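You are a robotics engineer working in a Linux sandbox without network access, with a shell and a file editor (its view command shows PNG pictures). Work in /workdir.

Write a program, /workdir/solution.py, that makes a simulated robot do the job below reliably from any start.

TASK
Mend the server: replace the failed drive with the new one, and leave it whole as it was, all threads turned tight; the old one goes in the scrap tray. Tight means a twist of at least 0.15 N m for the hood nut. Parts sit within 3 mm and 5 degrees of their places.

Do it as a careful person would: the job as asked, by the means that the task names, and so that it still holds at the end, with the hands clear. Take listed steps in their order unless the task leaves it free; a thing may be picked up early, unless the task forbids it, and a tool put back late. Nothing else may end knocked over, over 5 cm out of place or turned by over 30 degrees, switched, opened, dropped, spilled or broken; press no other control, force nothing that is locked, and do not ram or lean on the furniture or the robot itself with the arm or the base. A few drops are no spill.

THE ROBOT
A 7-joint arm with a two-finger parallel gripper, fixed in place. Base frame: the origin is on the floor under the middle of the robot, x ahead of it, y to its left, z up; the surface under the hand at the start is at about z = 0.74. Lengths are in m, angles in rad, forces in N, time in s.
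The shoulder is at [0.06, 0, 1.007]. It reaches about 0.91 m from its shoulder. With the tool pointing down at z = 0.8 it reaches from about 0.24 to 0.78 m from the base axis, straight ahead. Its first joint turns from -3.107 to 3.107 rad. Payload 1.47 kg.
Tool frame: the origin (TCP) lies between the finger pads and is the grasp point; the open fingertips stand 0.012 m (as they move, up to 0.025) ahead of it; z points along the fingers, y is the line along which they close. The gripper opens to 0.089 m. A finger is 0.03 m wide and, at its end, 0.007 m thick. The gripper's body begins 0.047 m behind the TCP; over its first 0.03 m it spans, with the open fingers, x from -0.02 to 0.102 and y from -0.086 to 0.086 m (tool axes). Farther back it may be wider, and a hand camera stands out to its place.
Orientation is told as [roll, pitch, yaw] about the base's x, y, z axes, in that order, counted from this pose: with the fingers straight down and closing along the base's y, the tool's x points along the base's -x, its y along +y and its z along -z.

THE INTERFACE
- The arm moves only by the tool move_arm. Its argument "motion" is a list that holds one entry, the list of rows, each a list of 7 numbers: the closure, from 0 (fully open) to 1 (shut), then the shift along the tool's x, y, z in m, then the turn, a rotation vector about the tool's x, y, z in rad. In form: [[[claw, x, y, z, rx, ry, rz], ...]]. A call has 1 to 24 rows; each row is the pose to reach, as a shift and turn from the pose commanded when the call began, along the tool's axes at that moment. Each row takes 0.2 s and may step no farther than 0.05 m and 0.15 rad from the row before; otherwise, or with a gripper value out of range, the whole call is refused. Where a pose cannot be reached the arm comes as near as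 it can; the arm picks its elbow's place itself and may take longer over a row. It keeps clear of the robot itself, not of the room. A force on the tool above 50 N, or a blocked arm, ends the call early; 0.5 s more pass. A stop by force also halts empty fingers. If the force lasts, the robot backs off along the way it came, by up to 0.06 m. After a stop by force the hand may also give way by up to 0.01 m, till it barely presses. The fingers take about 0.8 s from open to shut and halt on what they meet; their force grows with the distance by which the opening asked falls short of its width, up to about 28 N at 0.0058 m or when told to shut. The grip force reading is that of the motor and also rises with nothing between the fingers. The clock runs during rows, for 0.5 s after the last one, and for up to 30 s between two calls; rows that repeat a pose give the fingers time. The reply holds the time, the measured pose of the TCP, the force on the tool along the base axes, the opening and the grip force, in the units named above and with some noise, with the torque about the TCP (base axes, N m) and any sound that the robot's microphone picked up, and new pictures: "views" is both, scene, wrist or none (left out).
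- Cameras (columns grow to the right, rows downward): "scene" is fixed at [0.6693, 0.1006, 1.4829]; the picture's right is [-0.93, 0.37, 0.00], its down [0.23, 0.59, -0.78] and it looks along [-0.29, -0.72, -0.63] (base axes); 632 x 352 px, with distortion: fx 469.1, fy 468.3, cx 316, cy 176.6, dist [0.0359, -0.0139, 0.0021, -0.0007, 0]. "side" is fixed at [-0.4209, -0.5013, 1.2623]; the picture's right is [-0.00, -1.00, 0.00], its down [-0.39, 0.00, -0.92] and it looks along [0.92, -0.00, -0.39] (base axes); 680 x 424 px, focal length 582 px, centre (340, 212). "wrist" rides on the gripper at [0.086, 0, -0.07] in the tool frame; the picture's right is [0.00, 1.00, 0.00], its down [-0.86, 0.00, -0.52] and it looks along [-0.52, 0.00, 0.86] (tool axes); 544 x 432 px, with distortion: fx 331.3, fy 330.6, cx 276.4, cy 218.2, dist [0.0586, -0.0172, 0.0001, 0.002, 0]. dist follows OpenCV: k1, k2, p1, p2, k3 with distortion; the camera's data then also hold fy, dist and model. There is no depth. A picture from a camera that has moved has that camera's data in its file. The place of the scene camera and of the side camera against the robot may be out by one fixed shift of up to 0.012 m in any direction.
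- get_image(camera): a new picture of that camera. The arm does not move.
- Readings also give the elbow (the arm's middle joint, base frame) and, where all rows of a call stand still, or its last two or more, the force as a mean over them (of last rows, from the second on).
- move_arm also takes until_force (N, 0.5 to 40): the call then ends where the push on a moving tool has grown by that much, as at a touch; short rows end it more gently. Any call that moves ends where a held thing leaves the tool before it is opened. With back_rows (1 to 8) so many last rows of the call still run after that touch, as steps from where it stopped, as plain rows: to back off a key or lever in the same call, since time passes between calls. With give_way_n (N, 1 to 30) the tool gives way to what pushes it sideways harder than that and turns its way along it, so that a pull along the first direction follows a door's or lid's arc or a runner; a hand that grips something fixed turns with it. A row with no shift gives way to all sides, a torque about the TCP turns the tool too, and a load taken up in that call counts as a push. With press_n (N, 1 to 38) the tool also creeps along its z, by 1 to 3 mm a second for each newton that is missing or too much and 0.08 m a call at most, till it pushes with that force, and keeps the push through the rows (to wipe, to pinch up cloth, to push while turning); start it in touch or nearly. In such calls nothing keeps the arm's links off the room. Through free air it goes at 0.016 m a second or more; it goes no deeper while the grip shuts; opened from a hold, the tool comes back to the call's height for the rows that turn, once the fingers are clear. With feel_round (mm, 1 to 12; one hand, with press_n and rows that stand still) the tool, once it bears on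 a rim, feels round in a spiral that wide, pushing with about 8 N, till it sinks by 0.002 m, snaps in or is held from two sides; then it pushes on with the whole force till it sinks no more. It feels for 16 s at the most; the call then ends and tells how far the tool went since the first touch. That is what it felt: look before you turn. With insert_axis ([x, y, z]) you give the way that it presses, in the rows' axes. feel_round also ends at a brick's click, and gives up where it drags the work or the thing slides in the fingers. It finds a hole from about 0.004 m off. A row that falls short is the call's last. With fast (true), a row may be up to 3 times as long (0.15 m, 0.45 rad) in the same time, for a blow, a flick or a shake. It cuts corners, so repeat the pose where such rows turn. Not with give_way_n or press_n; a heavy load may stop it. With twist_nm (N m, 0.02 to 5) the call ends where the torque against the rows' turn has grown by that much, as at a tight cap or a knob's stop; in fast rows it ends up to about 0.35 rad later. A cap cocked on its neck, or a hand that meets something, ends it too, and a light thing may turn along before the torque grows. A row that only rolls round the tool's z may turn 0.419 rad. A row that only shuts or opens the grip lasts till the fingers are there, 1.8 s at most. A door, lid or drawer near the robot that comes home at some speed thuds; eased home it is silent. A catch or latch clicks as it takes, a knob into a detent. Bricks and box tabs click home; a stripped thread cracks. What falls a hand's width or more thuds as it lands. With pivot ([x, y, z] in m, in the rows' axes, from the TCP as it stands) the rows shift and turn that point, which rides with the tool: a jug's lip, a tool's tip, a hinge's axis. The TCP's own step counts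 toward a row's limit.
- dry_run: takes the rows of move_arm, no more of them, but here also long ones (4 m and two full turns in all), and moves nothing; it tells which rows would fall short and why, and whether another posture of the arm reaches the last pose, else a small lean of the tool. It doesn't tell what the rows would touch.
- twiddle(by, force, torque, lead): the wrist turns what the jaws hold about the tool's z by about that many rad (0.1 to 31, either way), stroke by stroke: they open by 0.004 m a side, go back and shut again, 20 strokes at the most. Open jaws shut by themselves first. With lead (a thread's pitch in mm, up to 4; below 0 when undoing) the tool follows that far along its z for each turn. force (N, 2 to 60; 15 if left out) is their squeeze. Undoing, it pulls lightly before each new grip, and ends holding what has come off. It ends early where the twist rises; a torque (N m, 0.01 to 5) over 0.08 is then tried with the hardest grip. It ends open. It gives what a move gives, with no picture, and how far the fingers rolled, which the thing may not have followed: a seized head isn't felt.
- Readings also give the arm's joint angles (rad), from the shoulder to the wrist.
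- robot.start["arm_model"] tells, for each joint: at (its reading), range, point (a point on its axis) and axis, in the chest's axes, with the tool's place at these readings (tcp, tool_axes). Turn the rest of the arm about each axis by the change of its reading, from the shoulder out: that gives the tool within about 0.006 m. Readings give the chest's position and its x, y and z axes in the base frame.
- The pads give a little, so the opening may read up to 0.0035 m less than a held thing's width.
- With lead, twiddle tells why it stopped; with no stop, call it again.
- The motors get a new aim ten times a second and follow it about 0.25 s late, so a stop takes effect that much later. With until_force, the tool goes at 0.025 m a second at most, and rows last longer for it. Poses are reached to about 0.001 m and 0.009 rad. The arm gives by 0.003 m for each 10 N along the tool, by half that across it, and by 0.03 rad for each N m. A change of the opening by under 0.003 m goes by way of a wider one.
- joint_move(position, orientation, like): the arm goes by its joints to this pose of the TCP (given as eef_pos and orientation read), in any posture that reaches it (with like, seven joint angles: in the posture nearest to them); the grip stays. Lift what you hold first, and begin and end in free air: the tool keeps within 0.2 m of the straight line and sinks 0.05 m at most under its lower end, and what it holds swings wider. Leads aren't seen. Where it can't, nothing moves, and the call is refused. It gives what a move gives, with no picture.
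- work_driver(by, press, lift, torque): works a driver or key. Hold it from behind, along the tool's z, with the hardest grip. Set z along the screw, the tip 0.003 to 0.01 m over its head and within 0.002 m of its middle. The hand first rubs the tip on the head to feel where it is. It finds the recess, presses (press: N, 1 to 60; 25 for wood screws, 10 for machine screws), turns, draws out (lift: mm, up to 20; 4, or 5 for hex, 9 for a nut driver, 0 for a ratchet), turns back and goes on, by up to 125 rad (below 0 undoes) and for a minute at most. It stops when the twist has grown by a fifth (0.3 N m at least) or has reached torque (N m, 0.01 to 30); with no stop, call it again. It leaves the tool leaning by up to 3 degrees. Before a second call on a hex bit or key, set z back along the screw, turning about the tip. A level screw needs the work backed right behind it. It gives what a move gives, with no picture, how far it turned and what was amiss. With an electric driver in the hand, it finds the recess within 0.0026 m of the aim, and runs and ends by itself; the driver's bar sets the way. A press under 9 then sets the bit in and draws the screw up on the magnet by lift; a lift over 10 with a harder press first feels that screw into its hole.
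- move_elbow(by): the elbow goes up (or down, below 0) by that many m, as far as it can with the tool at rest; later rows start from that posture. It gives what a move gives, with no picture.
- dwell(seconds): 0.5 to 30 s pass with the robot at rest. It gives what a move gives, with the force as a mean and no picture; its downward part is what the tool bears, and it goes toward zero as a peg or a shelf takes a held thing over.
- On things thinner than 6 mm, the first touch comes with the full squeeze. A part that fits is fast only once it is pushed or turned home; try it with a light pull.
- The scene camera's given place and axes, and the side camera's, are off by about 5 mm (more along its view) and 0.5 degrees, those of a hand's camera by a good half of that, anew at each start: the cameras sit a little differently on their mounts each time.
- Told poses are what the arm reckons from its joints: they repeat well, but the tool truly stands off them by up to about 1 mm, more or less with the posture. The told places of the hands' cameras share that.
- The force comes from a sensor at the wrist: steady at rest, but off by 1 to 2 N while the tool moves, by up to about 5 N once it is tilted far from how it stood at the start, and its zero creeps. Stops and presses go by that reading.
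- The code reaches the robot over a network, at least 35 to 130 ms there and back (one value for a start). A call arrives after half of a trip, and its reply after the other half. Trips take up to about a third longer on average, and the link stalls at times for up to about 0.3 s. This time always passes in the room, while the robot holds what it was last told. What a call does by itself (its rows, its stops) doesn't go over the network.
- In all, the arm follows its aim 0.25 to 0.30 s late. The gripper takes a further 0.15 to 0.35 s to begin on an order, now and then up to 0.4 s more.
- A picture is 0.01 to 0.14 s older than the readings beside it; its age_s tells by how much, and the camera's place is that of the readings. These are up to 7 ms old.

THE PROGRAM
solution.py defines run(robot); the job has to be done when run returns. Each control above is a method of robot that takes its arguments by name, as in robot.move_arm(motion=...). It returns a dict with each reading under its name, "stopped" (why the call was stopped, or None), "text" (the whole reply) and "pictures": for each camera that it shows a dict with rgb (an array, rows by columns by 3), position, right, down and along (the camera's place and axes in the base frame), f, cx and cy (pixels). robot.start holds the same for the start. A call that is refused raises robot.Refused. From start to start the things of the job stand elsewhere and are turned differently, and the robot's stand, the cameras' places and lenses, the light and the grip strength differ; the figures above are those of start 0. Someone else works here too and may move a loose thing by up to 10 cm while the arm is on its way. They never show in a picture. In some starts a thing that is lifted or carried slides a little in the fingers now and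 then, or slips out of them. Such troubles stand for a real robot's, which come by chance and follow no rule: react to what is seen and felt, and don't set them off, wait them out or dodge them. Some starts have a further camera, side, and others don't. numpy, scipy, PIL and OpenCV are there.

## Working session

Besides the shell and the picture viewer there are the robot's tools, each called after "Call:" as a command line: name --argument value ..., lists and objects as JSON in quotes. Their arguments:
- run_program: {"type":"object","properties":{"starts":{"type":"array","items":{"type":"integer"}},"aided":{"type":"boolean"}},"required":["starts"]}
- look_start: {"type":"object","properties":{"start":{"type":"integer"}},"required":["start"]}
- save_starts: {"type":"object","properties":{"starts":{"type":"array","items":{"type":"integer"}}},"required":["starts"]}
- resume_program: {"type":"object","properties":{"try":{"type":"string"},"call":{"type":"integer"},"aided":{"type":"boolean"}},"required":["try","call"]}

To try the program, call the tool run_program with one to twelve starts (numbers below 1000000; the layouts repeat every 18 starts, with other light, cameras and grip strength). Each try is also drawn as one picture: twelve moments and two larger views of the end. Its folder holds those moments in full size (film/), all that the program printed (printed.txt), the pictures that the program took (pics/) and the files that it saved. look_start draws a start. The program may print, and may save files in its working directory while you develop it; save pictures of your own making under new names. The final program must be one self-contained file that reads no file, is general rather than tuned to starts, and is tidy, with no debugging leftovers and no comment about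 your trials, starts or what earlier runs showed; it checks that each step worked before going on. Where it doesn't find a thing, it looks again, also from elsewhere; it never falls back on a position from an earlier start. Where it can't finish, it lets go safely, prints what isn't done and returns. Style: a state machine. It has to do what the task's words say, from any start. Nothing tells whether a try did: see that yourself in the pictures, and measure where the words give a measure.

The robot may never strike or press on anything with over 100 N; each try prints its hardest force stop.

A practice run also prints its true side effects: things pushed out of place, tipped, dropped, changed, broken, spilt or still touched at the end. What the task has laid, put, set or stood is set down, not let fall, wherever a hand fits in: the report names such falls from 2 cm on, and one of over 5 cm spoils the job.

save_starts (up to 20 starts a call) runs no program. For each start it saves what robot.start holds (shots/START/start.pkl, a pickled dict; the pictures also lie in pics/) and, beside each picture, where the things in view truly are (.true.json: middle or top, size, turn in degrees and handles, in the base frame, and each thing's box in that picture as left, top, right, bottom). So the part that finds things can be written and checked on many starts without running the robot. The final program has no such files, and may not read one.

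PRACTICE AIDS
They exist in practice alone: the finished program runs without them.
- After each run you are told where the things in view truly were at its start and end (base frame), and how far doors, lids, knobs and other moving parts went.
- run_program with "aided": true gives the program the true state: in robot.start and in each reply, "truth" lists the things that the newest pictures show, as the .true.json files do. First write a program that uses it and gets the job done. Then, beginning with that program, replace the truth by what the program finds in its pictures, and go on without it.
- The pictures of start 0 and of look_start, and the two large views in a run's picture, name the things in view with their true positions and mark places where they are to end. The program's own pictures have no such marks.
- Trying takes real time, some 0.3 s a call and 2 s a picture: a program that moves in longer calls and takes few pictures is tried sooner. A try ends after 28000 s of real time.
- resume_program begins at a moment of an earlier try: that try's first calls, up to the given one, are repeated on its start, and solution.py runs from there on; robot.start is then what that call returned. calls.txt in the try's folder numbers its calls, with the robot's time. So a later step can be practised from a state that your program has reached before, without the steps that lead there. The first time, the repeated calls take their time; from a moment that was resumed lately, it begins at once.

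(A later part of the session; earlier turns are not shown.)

View /workdir/tmp/m.png

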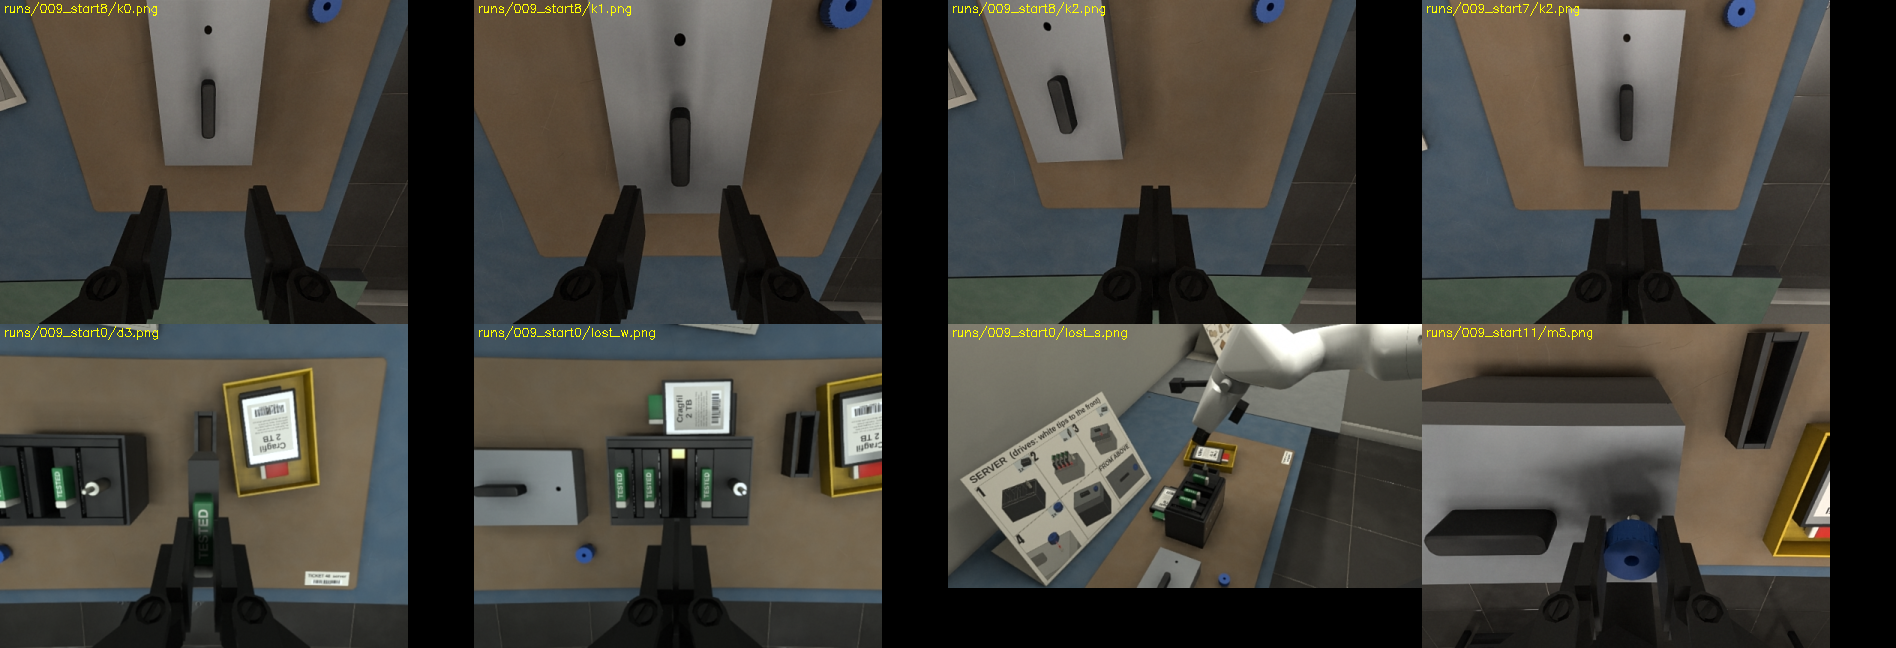

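```bash
cd /workdir && ls && cat lib0.py && cat vis0.py mont.py && ls runs | head -50
```

```text
lib0.py
mont.py
pics
runs
shots
solution.py
start0
tmp
vis0.py
import numpy as np, cv2, pickle, math
from scipy.spatial.transform import Rotation as Rot
R0=np.diag([-1.,1.,-1.])
def Rof(o): return Rot.from_euler('xyz',o).as_matrix()@R0
def down(yaw,tilt=0.0):
    return Rot.from_euler('z',yaw).as_matrix()@Rot.from_euler('y',tilt).as_matrix()@R0
class Arm:
    def __init__(s,robot):
        s.r=robot; s.last=robot.start; s.p=np.array(s.last['eef_pos']); s.R=Rof(s.last['orientation']); s.claw=0.0
        s.n=0
    def note(s,res,tag=''):
        s.last=res
        ex=[l for l in res['text'].split('\n') if not l.startswith(('joint','elbow','chest','t:','eef','orient','force','moment','opening','gripper_f','mean force'))]
        print(tag,res['t'],res['eef_pos'],res['orientation'],'F',res.get('mean force',res['force']),'M',res['moment'],'w',res['opening'],res['gripper_force'],'; '.join(ex)[:150])
    def go(s,p=None,R=None,claw=None,step=0.04,rstep=0.14,hold=0,tag='',**kw):
        p=s.p.copy() if p is None else np.array(p,float); R=s.R if R is None else R
        if claw is not None: s.claw=claw
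        while True:
            d=s.R.T@(p-s.p); rv=Rot.from_matrix(s.R.T@R).as_rotvec()
            n=max(1,int(math.ceil(max(np.linalg.norm(d)/step,np.linalg.norm(rv)/rstep))))
            m=min(n,24-hold)
            rows=[[s.claw,*(d*(i+1)/n),*(rv*(i+1)/n)] for i in range(m)]
            if m==n: rows+= [rows[-1]]*hold
            res=s.r.move_arm(motion=[[[float(x) for x in r] for r in rows]],**kw)
            s.note(res,tag)
            if res['stopped']:
                s.p=np.array(res['eef_pos']); s.R=Rof(res['orientation']); return res
            s.p=s.p+s.R@(d*m/n); s.R=s.R@Rot.from_rotvec(rv*m/n).as_matrix()
            if m==n: return res
    def sync(s,res,tag=''):
        s.note(res,tag); s.p=np.array(res['eef_pos']); s.R=Rof(res['orientation'])
    def pic(s,name,cam='wrist'):
        res=s.r.get_image(camera=cam)
        pic=res['pictures'][cam]
        pickle.dump(dict(pic=pic,truth=res.get('truth'),eef=s.last['eef_pos'],ori=s.last['orientation']),open(f'{name}.pkl','wb'))
        cv2.imwrite(f'{name}.png',pic['rgb'][:,:,::-1])
        return res
class Kin:
    def __init__(s,start):
        m=start['arm_model']; s.at=np.array(m['at']); s.rng=np.array(m['range']); s.pt=np.array(m['point']); s.ax=np.array(m['axis'])
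        s.ax/=np.linalg.norm(s.ax,axis=1)[:,None]
        s.tcp=np.array(m['tcp']); s.Rt=Rot.from_matrix(np.array(m['tool_axes']).T).as_matrix(); s.o=np.array(start['chest position'])
    def fk(s,q):
        R=np.eye(3); t=np.zeros(3); A=[];P=[]
        for i in range(7):
            A.append(R@s.ax[i]); P.append(R@s.pt[i]+t)
            Ri=Rot.from_rotvec(s.ax[i]*(q[i]-s.at[i])).as_matrix()
            t=t+R@(s.pt[i]-Ri@s.pt[i]); R=R@Ri
        p=R@s.tcp+t; A=np.array(A);P=np.array(P)
        J=np.vstack([np.cross(A,p-P).T,A.T])
        return p+s.o,R@s.Rt,J
    def ik(s,p,R):
        az=math.atan2(p[1]-s.o[1]-s.pt[0][1],p[0]-s.o[0]-s.pt[0][0])
        yaw=math.atan2(R[1,0],R[0,0])
        q=np.array([az,0,0,1.7,0,1.4,(az-yaw+math.pi)%(2*math.pi)-math.pi])
        for _ in range(60):
            pp,RR,J=s.fk(q)
            e=np.r_[p-pp,Rot.from_matrix(R@RR.T).as_rotvec()]
            J[:,2]=0
            dq=J.T@np.linalg.solve(J@J.T+1e-4*np.eye(6),e)
            q+=dq/max(1,np.abs(dq).max()/0.3)
            if np.abs(e).max()<1e-5: break
        return q,np.abs(e).max()
def jm(a,k,p,R,tag='jm'):
    q,e=k.ik(np.array(p),R)
    res=a.r.joint_move(position=[float(x) for x in p],orientation=[float(x) for x in Rot.from_matrix(R@R0).as_euler('xyz')],like=[float(x) for x in q])
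    a.note(res,tag); a.p=np.array(p,float); a.R=R
    return res

def rows_to(a,poses,tag='',**kw):
    rows=[[a.claw,*(a.R.T@(p-a.p)),*Rot.from_matrix(a.R.T@R).as_rotvec()] for p,R in poses]
    res=a.r.move_arm(motion=[[[float(x) for x in r] for r in rows]],**kw); a.note(res,tag)
    if res['stopped']: a.p=np.array(res['eef_pos']); a.R=Rof(res['orientation'])
    else: a.p,a.R=poses[-1]
    return res
def showtruth(res,key):
    for t in res.get('truth') or []:
        if key in t['name']: print('   T',t['name'],t.get('centre'),t.get('yaw'),t.get('tilt'),t.get('foot_top_z'))
import numpy as np, cv2, pickle
def Kof(p): return np.array([[p['f'],0,p['cx']],[0,p.get('fy',p['f']),p['cy']],[0,0,1.]]), np.array(p.get('dist',np.zeros(5)),float)
def ray(p,uv):
    K,D=Kof(p); n=cv2.undistortPoints(np.array(uv,float).reshape(-1,1,2),K,D).reshape(-1,2)
    return n[:,:1]*p['right']+n[:,1:]*p['down']+p['along']
def onz(p,uv,z):
    r=ray(p,uv); return p['position']+r*((z-p['position'][2])/r[:,2:])
def proj(p,P):
    K,D=Kof(p); C=(np.array(P,float).reshape(-1,3)-p['position'])@np.array([p['right'],p['down'],p['along']]).T
    return cv2.projectPoints(C,np.zeros(3),np.zeros(3),K,D)[0].reshape(-1,2)
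def load(f): return pickle.load(open(f,'rb'))
def ortho(p,c,yaw,z,xr,yr,res=0.0002):
    xs=np.arange(xr[0],xr[1],res); ys=np.arange(yr[1],yr[0],-res)
    X,Y=np.meshgrid(xs,ys); ca,sa=np.cos(yaw),np.sin(yaw)
    P=np.stack([c[0]+ca*X-sa*Y,c[1]+sa*X+ca*Y,np.full_like(X,z)],-1)
    uv=proj(p,P).reshape(*X.shape,2).astype(np.float32)
    im=cv2.remap(p['rgb'],uv[...,0],uv[...,1],cv2.INTER_CUBIC)[:,:,::-1].copy()
    im=(255*(im/255.)**0.6).astype(np.uint8)
    for x in np.arange(np.ceil(xr[0]*100),xr[1]*100):
        u=int(round((x/100-xr[0])/res)); cv2.line(im,(u,0),(u,10),(0,255,255),1); cv2.putText(im,str(int(x*10)),(u-10,22),0,0.35,(0,255,255),1)
        for y in np.arange(np.ceil(yr[0]*100),yr[1]*100):
            v=int(round((yr[1]-y/100)/res)); cv2.circle(im,(u,v),1,(0,255,255),-1)
    for y in np.arange(np.ceil(yr[0]*100),yr[1]*100):
        v=int(round((yr[1]-y/100)/res)); cv2.putText(im,str(int(y*10)),(2,v+4),0,0.35,(0,255,255),1)
    return im
import sys,cv2,numpy as np
def mont(files,out,cols=3,scale=1.0):
    ims=[]
    for f in files:
        im=cv2.imread(f) if isinstance(f,str) else f
        if scale!=1: im=cv2.resize(im,None,fx=scale,fy=scale,interpolation=cv2.INTER_CUBIC if scale>1 else cv2.INTER_AREA)
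        im=im.copy()
        if isinstance(f,str): cv2.putText(im,'/'.join(f.split('/')[-3:])[-34:],(3,12),0,0.4,(0,255,255),1)
        ims.append(im)
    h=max(i.shape[0] for i in ims); w=max(i.shape[1] for i in ims)
    rows=(len(ims)+cols-1)//cols
    M=np.zeros((rows*h,cols*w,3),np.uint8)
    for k,i in enumerate(ims): M[k//cols*h:k//cols*h+i.shape[0],k%cols*w:k%cols*w+i.shape[1]]=i
    cv2.imwrite(out,M)
if __name__=='__main__':
    mont(sys.argv[4:],sys.argv[1],int(sys.argv[2]),float(sys.argv[3]))
002_start4
003_start4
004_start4
005_start4
006_start4
007_start4
008_start4
009_start0
009_start1
009_start10
009_start11
009_start12
009_start2
009_start3
009_start5
009_start6
009_start7
009_start8
009_start9
```

```bash
cd /workdir && sed -n '/^def run/,$p' solution.py; ls runs/009_start1 runs/009_start1/pics | head -120
```

```text
def run(robot):
    a=Arm(robot); k=Kin(robot.start); T={}; D=[]
    def upd(res,name=''):
        ds=[t for t in res['truth'] if t['name']=='drive']
        if ds: T['drives']=ds
        for t in res['truth']:
            n=t['name']
            if n=='drive' or (n=='scrap tray' and 'top' not in t): continue
            o=T.get(n); T[n]=t
            if o and (np.abs(np.array(o.get('centre') or o['top'])-(t.get('centre') or t['top'])).max()>0.0015 or o.get('tilt')!=t.get('tilt')): print('   CH',name,n,t.get('centre') or t['top'],t['yaw'],t.get('tilt'))
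    def pic(n): upd(a.pic(n),n)
    def look(P,dist,yaw,lean):
        R=down(yaw,lean); d=R@np.array([-0.375,0,0.927])
        return P-d*dist-R@np.array([0.086,0,-0.07]),R
    def held(w,what):
        if a.last['opening']<w-0.004:
            print('LOST',what); robot.dwell(seconds=1); pic('lost_w'); upd(a.pic('lost_s','scene'),'lost'); print(T); raise StopIteration
    upd(robot.start)
    try:
        S,X,Y,y=frame(T['server hood']); y0=y-math.pi/2+2*math.pi
        jm(a,k,*look(S(0.0,0,0.89),0.32,y0,0.45)); pic('h0')
        S,X,Y,y=frame(T['server hood']); y0=y-math.pi/2+2*math.pi
        a.go(S(0,0,1.0),down(y0+math.pi/2)); pic('h1')
        a.go(S(0,0,1.0),down(y0-math.pi/2)); pic('h2')
        a.go(S(0,0,1.0),down(y0)); pic('h3')
        S,X,Y,y=frame(T['server hood']); y0=y-math.pi/2+2*math.pi
        a.go(S(0.06,0,0.96),down(y0),claw=0.55); pic('n0')
        a.go(S(0.06,0,0.917),step=0.01,until_force=4); pic('n1')
        for i in range(5):
            r=robot.twiddle(by=-31,lead=-1.0,force=20); a.sync(r,'tw')
            if r['stopped']: break
        a.claw=1
        a.go(a.p+Z*0.04,step=0.01,tag='lift nut'); held(0.025,'nut')
        a.go(S(0.06,0,0.97),down(y0)); pic('n2'); held(0.025,'nut')
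        a.go(S(-0.15,-0.13,0.97)); held(0.025,'nut')
        a.go(S(-0.15,-0.13,0.79)); held(0.025,'nut')
        a.go(S(-0.15,-0.13,0.77),step=0.003,until_force=3,tag='set nut'); pic('n3')
        a.go(claw=0.5,hold=2)
        a.go(S(-0.15,-0.13,0.97))
        a.go(S(0,0,0.98),down(y0-math.pi/2)); pic('g0')
        S,X,Y,y=frame(T['server hood']); y0=y-math.pi/2+2*math.pi
        a.go(S(-0.004,0,0.94),down(y0-math.pi/2)); a.go(S(-0.004,0,0.917),step=0.01,until_force=4)
        a.go(claw=1,hold=2,tag='grip hood'); pic('g1')
        a.go(S(-0.004,0,0.99),step=0.01,hold=3,tag='lift hood'); pic('g2'); held(0.014,'hood')
        a.go(S(-0.23,-0.02,0.99)); held(0.014,'hood')
        a.go(S(-0.23,-0.02,0.83)); held(0.014,'hood')
        a.go(S(-0.23,-0.02,0.81),step=0.003,until_force=4,tag='set hood'); pic('g3')
        a.go(claw=0.5,hold=2)
        a.go(S(-0.23,-0.02,1.0))
        a.go(*look(S(0,0,0.884),0.2,y0,0.3),claw=0); pic('o0')
        a.go(*look(S(0.29,-0.03,0.76),0.36,y0,0.45)); pic('t0')
        S,X,Y,y=frame(T['server']); y0=y-math.pi/2+2*math.pi
        F,_,_,_=frame(T['failed drive']); xb=float((F(0,0,0)-S(0,0,0))@X); print('bay',xb)
        al=math.radians(30); R=down(y0+math.pi/2,-al)
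        p=F(-0.009,0,0.866)-0.015*R[:,0]-0.0239*R[:,2]
        a.go(p+Z*0.1,down(y0+math.pi/2),claw=0.38); pic('o1')
        a.go(p+Z*0.06,R); pic('o2')
        a.go(p+Z*0.025); a.go(p,step=0.005,until_force=4)
        a.go(claw=1,hold=2,tag='grip old')
        a.go(p+Z*0.01,step=0.002); held(0.04,'old')
        a.go(p+Z*0.125,step=0.01,hold=2,tag='out'); pic('o3'); held(0.04,'old')
        rel=R.T@(F(0,0,0.76)-p)
        a.go(S(xb,-0.12,1.05)); held(0.04,'old')
        Tr,TX,TY,ty=frame(T['scrap tray'])
        if TX@Y<0: TX=-TX
        R1=down(math.atan2(TX[1],TX[0])+math.pi,math.radians(48))
        f=Tr(0,0,0.757)+TX*0.066
        a.go(f+Z*0.2-R1@rel,R1); pic('t1'); held(0.04,'old')
        Tr,TX,TY,ty=frame(T['scrap tray'])
        if TX@Y<0: TX=-TX
        R1=down(math.atan2(TX[1],TX[0])+math.pi,math.radians(48))
        f=Tr(0,0,0.757)+TX*0.066
        a.go(f+Z*0.04-R1@rel,R1); pic('t2')
        a.go(f-Z*0.008-R1@rel,step=0.005,until_force=2,tag='touch'); pic('t3')
        a.go(claw=0.38,hold=3,tag='open')
        a.go(a.p-a.R[:,2]*0.05+Z*0.05); pic('t4')
        a.go(a.p+Z*0.12)
        nd=[d for d in T['drives'] if d['centre'][2]<0.815] or [t for t in robot.start['truth'] if t['name']=='drive']
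        N,NX,NY,ny=frame(nd[0])
        be=math.radians(20); R=down(ny-math.pi/2,be)
        p=N(0,0,0.854+0.015*math.sin(be))-0.0249*R[:,2]
        a.go(p+Z*0.09,R,claw=0.7); pic('d0')
        a.go(p+Z*0.03); pic('d1')
        a.go(p,step=0.005,until_force=4)
        a.go(claw=1,hold=2,tag='grip new'); pic('d2')
        a.go(p+Z*0.045,step=0.005,tag='lift'); held(0.01,'new')
        a.go(p+Z*0.15-NY*0.04,hold=2,tag='out'); pic('d3'); held(0.01,'new')
        rel=R.T@(N(0,0,0.748)-p)
        S,X,Y,y=frame(T['server']); y0=y-math.pi/2+2*math.pi; R=down(y0,be)
        q=S(xb,0,0.76)-R@rel
        a.go(q+Z*0.14,R); pic('d4'); held(0.01,'new')
        a.go(q+Z*0.11); pic('d5')
        r=a.go(q+Z*0.08,step=0.004,until_force=4,tag='enter')
        r=a.go(q+Z*0.006,step=0.005,until_force=5,tag='down')
        a.go(q-Z*0.008,step=0.001,until_force=12,tag='push'); pic('d6')
        a.go(claw=0.8,hold=2,tag='open')
        a.go(q+Z*0.08,step=0.01); pic('d7')
        Rh=down(y0-math.pi/2)
        a.go(S(-0.23,-0.02,0.98),Rh,claw=0.6); pic('k0')
        H,HX,HY,hy=frame(T['server hood']); h=H(-0.004,0,0.817); Rh=down(hy+math.pi)
        a.go(h+Z*0.08,Rh); pic('k1'); a.go(h+Z*0.02); a.go(h,step=0.005,until_force=4)
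        a.go(claw=1,hold=2,tag='grip hood')
        a.go(h+Z*0.17); pic('k2'); held(0.014,'hood')
        S,X,Y,y=frame(T['server']); y0=y-math.pi/2+2*math.pi; Rh=down(y0-math.pi/2)
        g=S(-0.004,0,0.917)
        a.go(g+Z*0.07,Rh); pic('k3'); held(0.014,'hood')
        a.go(g+Z*0.03,step=0.005,until_force=4,tag='hood30'); pic('k4')
        a.go(g-Z*0.005,step=0.004,until_force=5,tag='hood'); pic('k5')
        a.go(claw=0.6,hold=2)
        a.go(g+Z*0.06); pic('k6')
        a.go(S(-0.15,-0.13,0.97),down(y0),claw=0.5); pic('m0')
        n=np.array(T['hood nut']['centre']); n[2]=0.7746
        a.go(n+Z*0.05); pic('m1'); a.go(n,step=0.005,until_force=4)
        a.go(claw=1,hold=2,tag='grip nut'); pic('m2')
        a.go(n+Z*0.2); held(0.025,'nut')
        S,X,Y,y=frame(T['server']); y0=y-math.pi/2+2*math.pi
        a.go(S(0.06,0,0.97)); pic('m3'); held(0.025,'nut'); a.go(S(0.06,0,0.94)); pic('m4')
        a.go(S(0.06,0,0.915),step=0.002,until_force=3,tag='nut on'); pic('m5')
        for i in range(5):
            r=robot.twiddle(by=31,lead=1.0,force=20,torque=0.25); a.sync(r,'tw')
            if r['stopped']: break
        a.go(a.p+Z*0.05,claw=0.5); pic('e')
    except StopIteration: pass
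runs/009_start1:
calls.txt
d0.pkl
d0.png
d1.pkl
d1.png
d2.pkl
d2.png
d3.pkl
d3.png
d4.pkl
d4.png
d5.pkl
d5.png
d6.pkl
d6.png
d7.pkl
d7.png
e.pkl
e.png
film
film.png
g0.pkl
g0.png
g1.pkl
g1.png
g2.pkl
g2.png
g3.pkl
g3.png
h0.pkl
h0.png
h1.pkl
h1.png
h2.pkl
h2.png
h3.pkl
h3.png
k0.pkl
k0.png
k1.pkl
k1.png
k2.pkl
k2.png
k3.pkl
k3.png
k4.pkl
k4.png
k5.pkl
k5.png
k6.pkl
k6.png
m0.pkl
m0.png
m1.pkl
m1.png
m2.pkl
m2.png
m3.pkl
m3.png
m4.pkl
m4.png
m5.pkl
m5.png
n0.pkl
n0.png
n1.pkl
n1.png
n2.pkl
n2.png
n3.pkl
n3.png
o0.pkl
o0.png
o1.pkl
o1.png
o2.pkl
o2.png
o3.pkl
o3.png
pics
printed.txt
solution.py
t0.pkl
t0.png
t1.pkl
t1.png
t2.pkl
t2.png
t3.pkl
t3.png
t4.pkl
t4.png

runs/009_start1/pics:
000_scene.json
000_scene.png
000_side.json
000_side.png
000_wrist.json
000_wrist.png
002_wrist.json
002_wrist.png
005_wrist.json
005_wrist.png
008_wrist.json
008_wrist.png
010_wrist.json
010_wrist.png
013_wrist.json
013_wrist.png
015_wrist.json
015_wrist.png
024_wrist.json
024_wrist.png
029_wrist.json
029_wrist.png
033_wrist.json
033_wrist.png
037_wrist.json
```

```bash
cd /workdir && R=runs/009_start3 && python mont.py tmp/m1.png 4 0.85 $R/h0.png $R/h1.png $R/h2.png $R/h3.png $R/n0.png $R/n1.png $R/n2.png $R/n3.png $R/g0.png $R/g1.png $R/g2.png $R/g3.png && python mont.py tmp/m2.png 4 0.85 $R/o0.png $R/o1.png $R/o2.png $R/o3.png $R/t0.png $R/t1.png $R/t2.png $R/t3.png $R/t4.png $R/d0.png $R/d1.png $R/d2.png && python mont.py tmp/m3.png 4 0.85 $R/d3.png $R/d4.png $R/d5.png $R/d6.png $R/d7.png $R/k0.png $R/k1.png $R/k2.png $R/k3.png $R/k4.png $R/k5.png $R/k6.png $R/m0.png $R/m1.png $R/m3.png $R/m5.png
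```

```text
(no output)
```

View /workdir/tmp/m1.png

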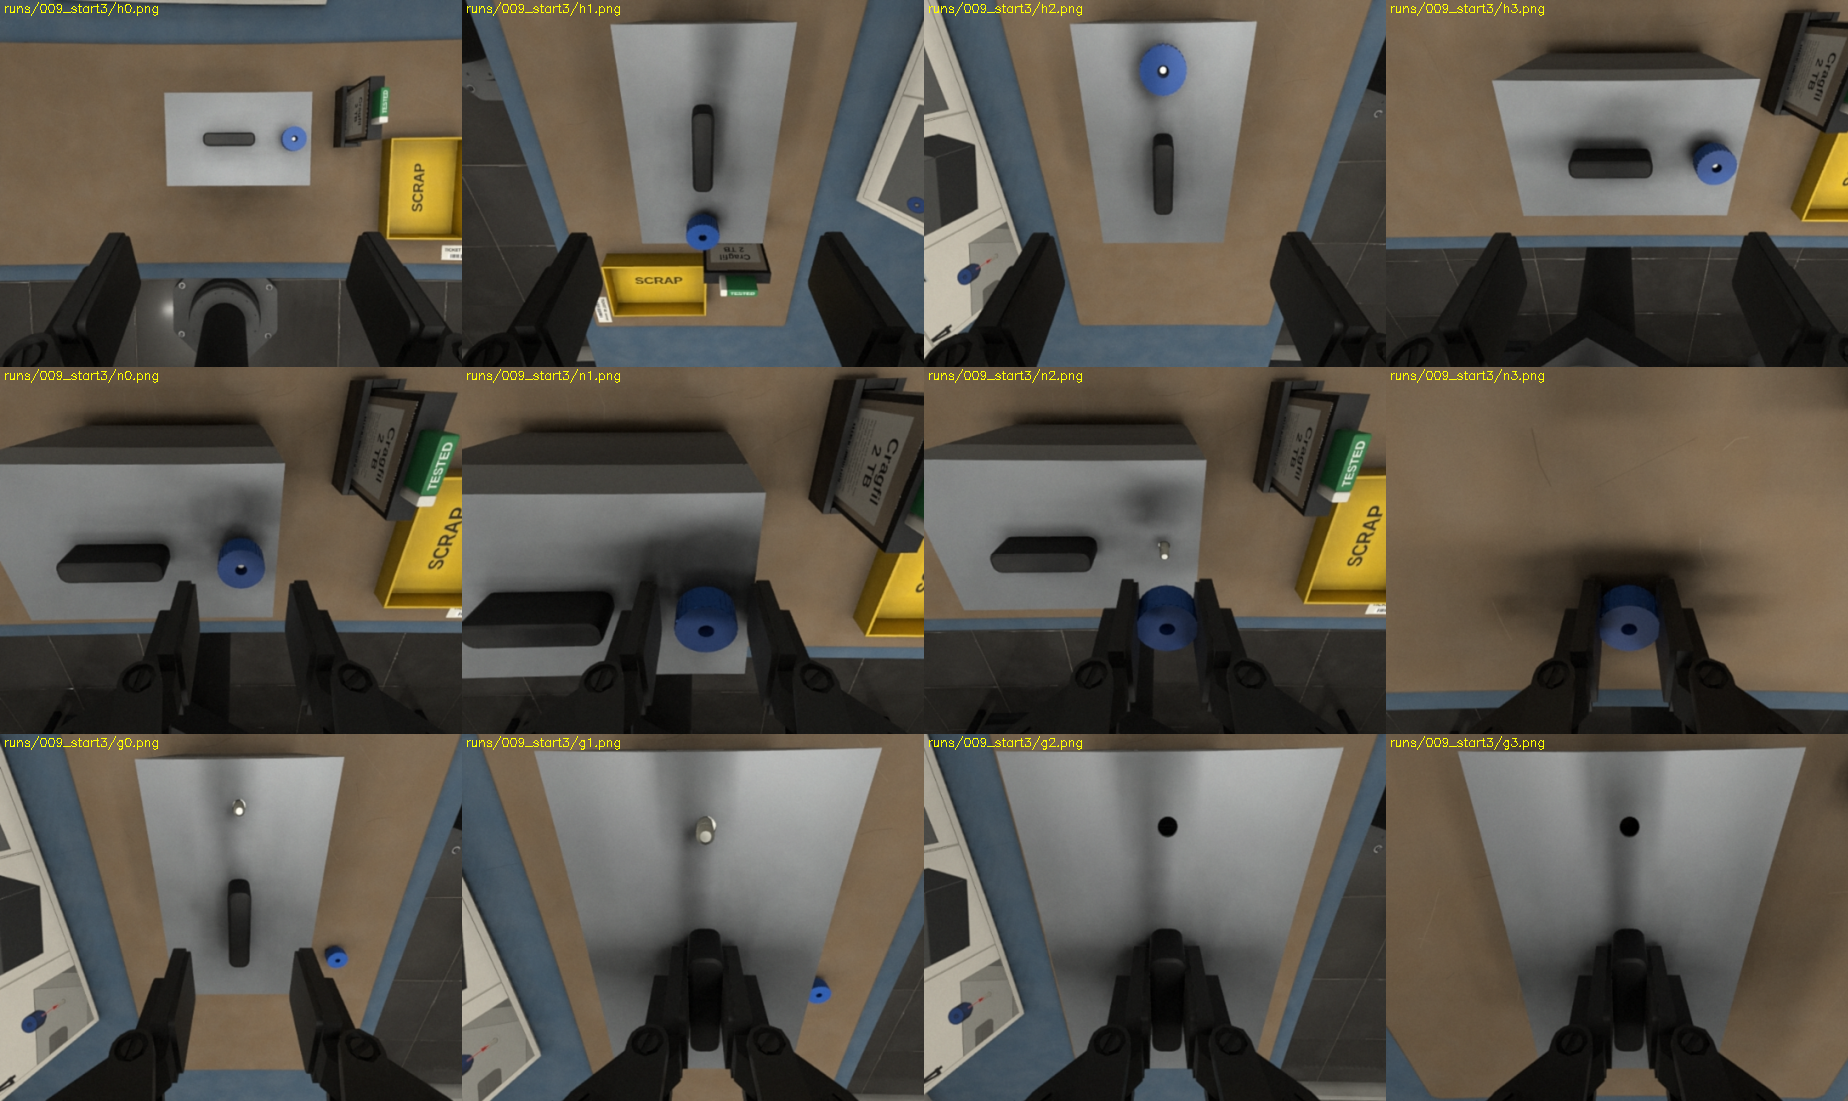

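View /workdir/tmp/m2.png

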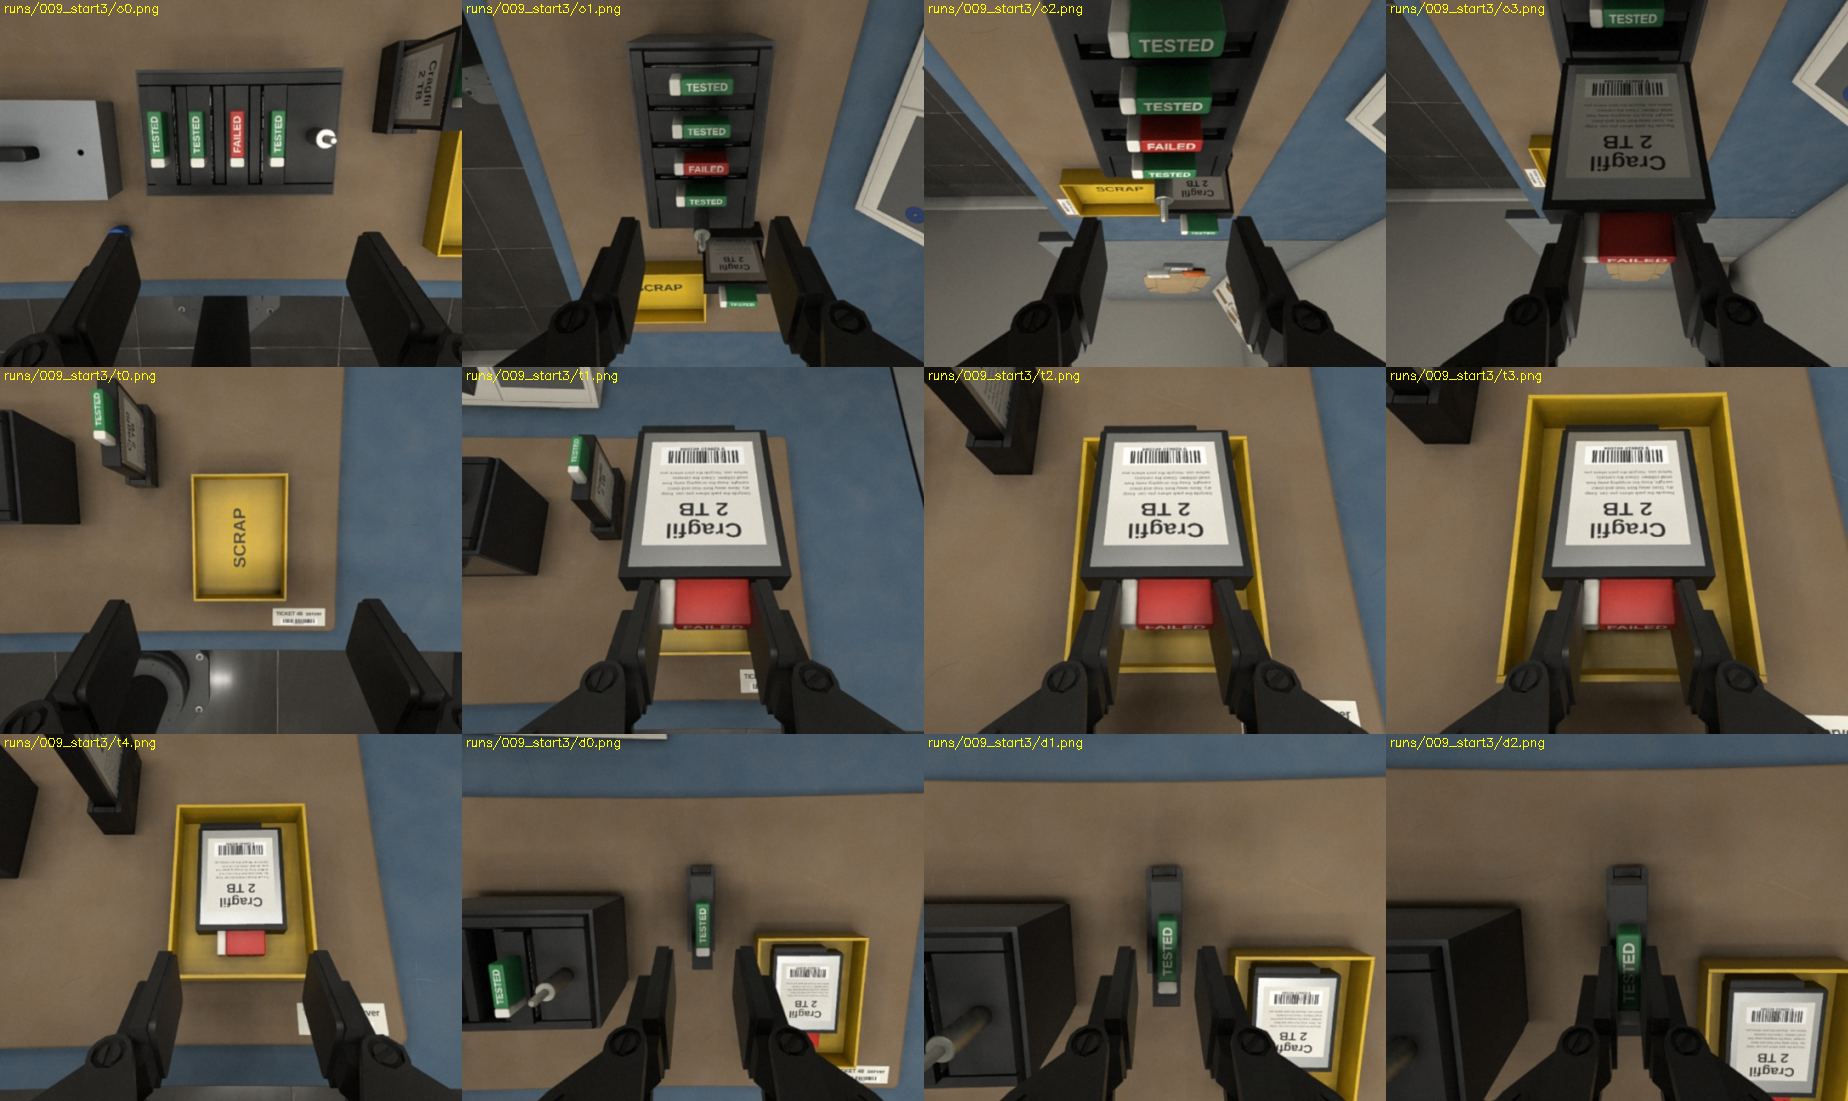

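View /workdir/tmp/m3.png

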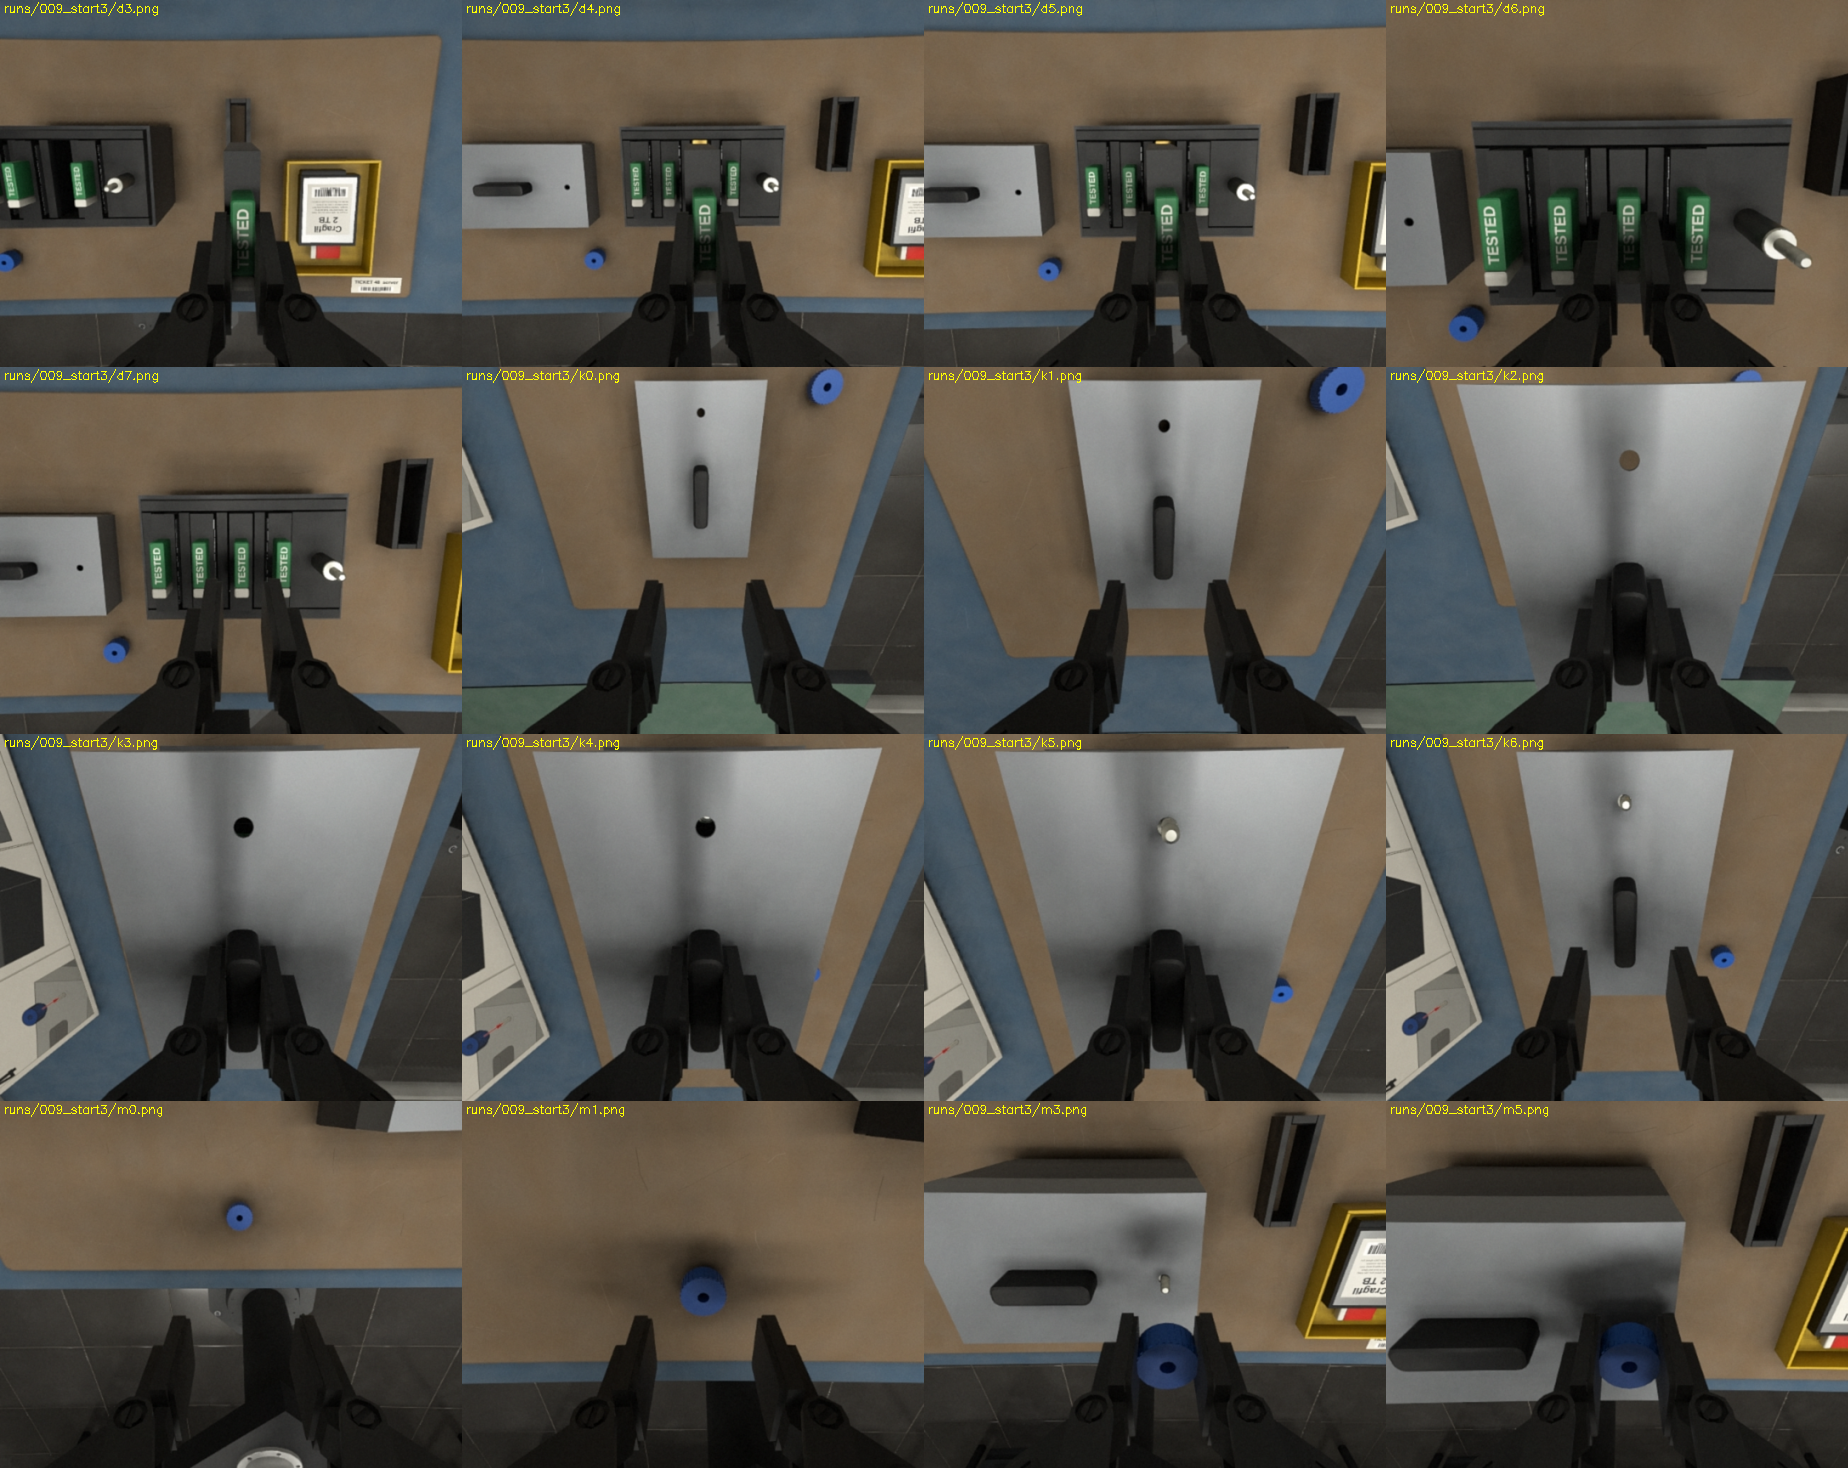

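```bash
cd /workdir && python mont.py tmp/m1.png 4 0.85 runs/009_start*/h0.png && python mont.py tmp/m2.png 4 0.85 runs/009_start*/o0.png && python mont.py tmp/m3.png 3 0.95 $(for i in 0 1 2 3 4 5 6 7 8 9 10 11 12 13 14 15 16 17; do ls shots/$i/pics/*scene.png; done); ls shots/0/pics; cat shots/0/pics/000_scene.true.json | head -c 3000
```

```text
000_scene.json
000_scene.png
000_scene.true.json
000_side.json
000_side.png
000_side.true.json
000_wrist.json
000_wrist.png
000_wrist.true.json
{"time_s": 0.0, "things": [{"name": "server hood", "centre": [0.406, -0.477, 0.879], "size": [0.164, 0.104, 0.062], "yaw": -135.0, "tilt": 0, "foot_top_z": [0.848, 0.91], "box": [287, 177, 373, 265]}, {"name": "drive", "centre": [0.314, -0.625, 0.81], "size": [0.017, 0.076, 0.124], "yaw": -135.0, "tilt": 0, "foot_top_z": [0.748, 0.872], "box": [326, 159, 360, 187]}, {"name": "hood nut", "centre": [0.363, -0.519, 0.899], "size": [0.025, 0.025, 0.018], "yaw": -135.0, "tilt": 0, "foot_top_z": [0.89, 0.908], "box": [336, 180, 351, 194]}, {"name": "scrap tray", "top": [0.257, -0.699, 0.752], "size": [0.148, 0.108], "yaw": 144.0}, {"name": "server", "centre": [0.406, -0.477, 0.825], "size": [0.164, 0.104, 0.155], "yaw": -135.0, "tilt": 0, "foot_top_z": [0.748, 0.903], "box": [288, 209, 370, 300]}, {"name": "brown work board", "centre": [0.392, -0.462, 0.761], "size": [0.84, 0.356, 0.042], "yaw": -135.0, "tilt": 0, "foot_top_z": [0.74, 0.782], "box": [179, 139, 441, 356]}]}
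```

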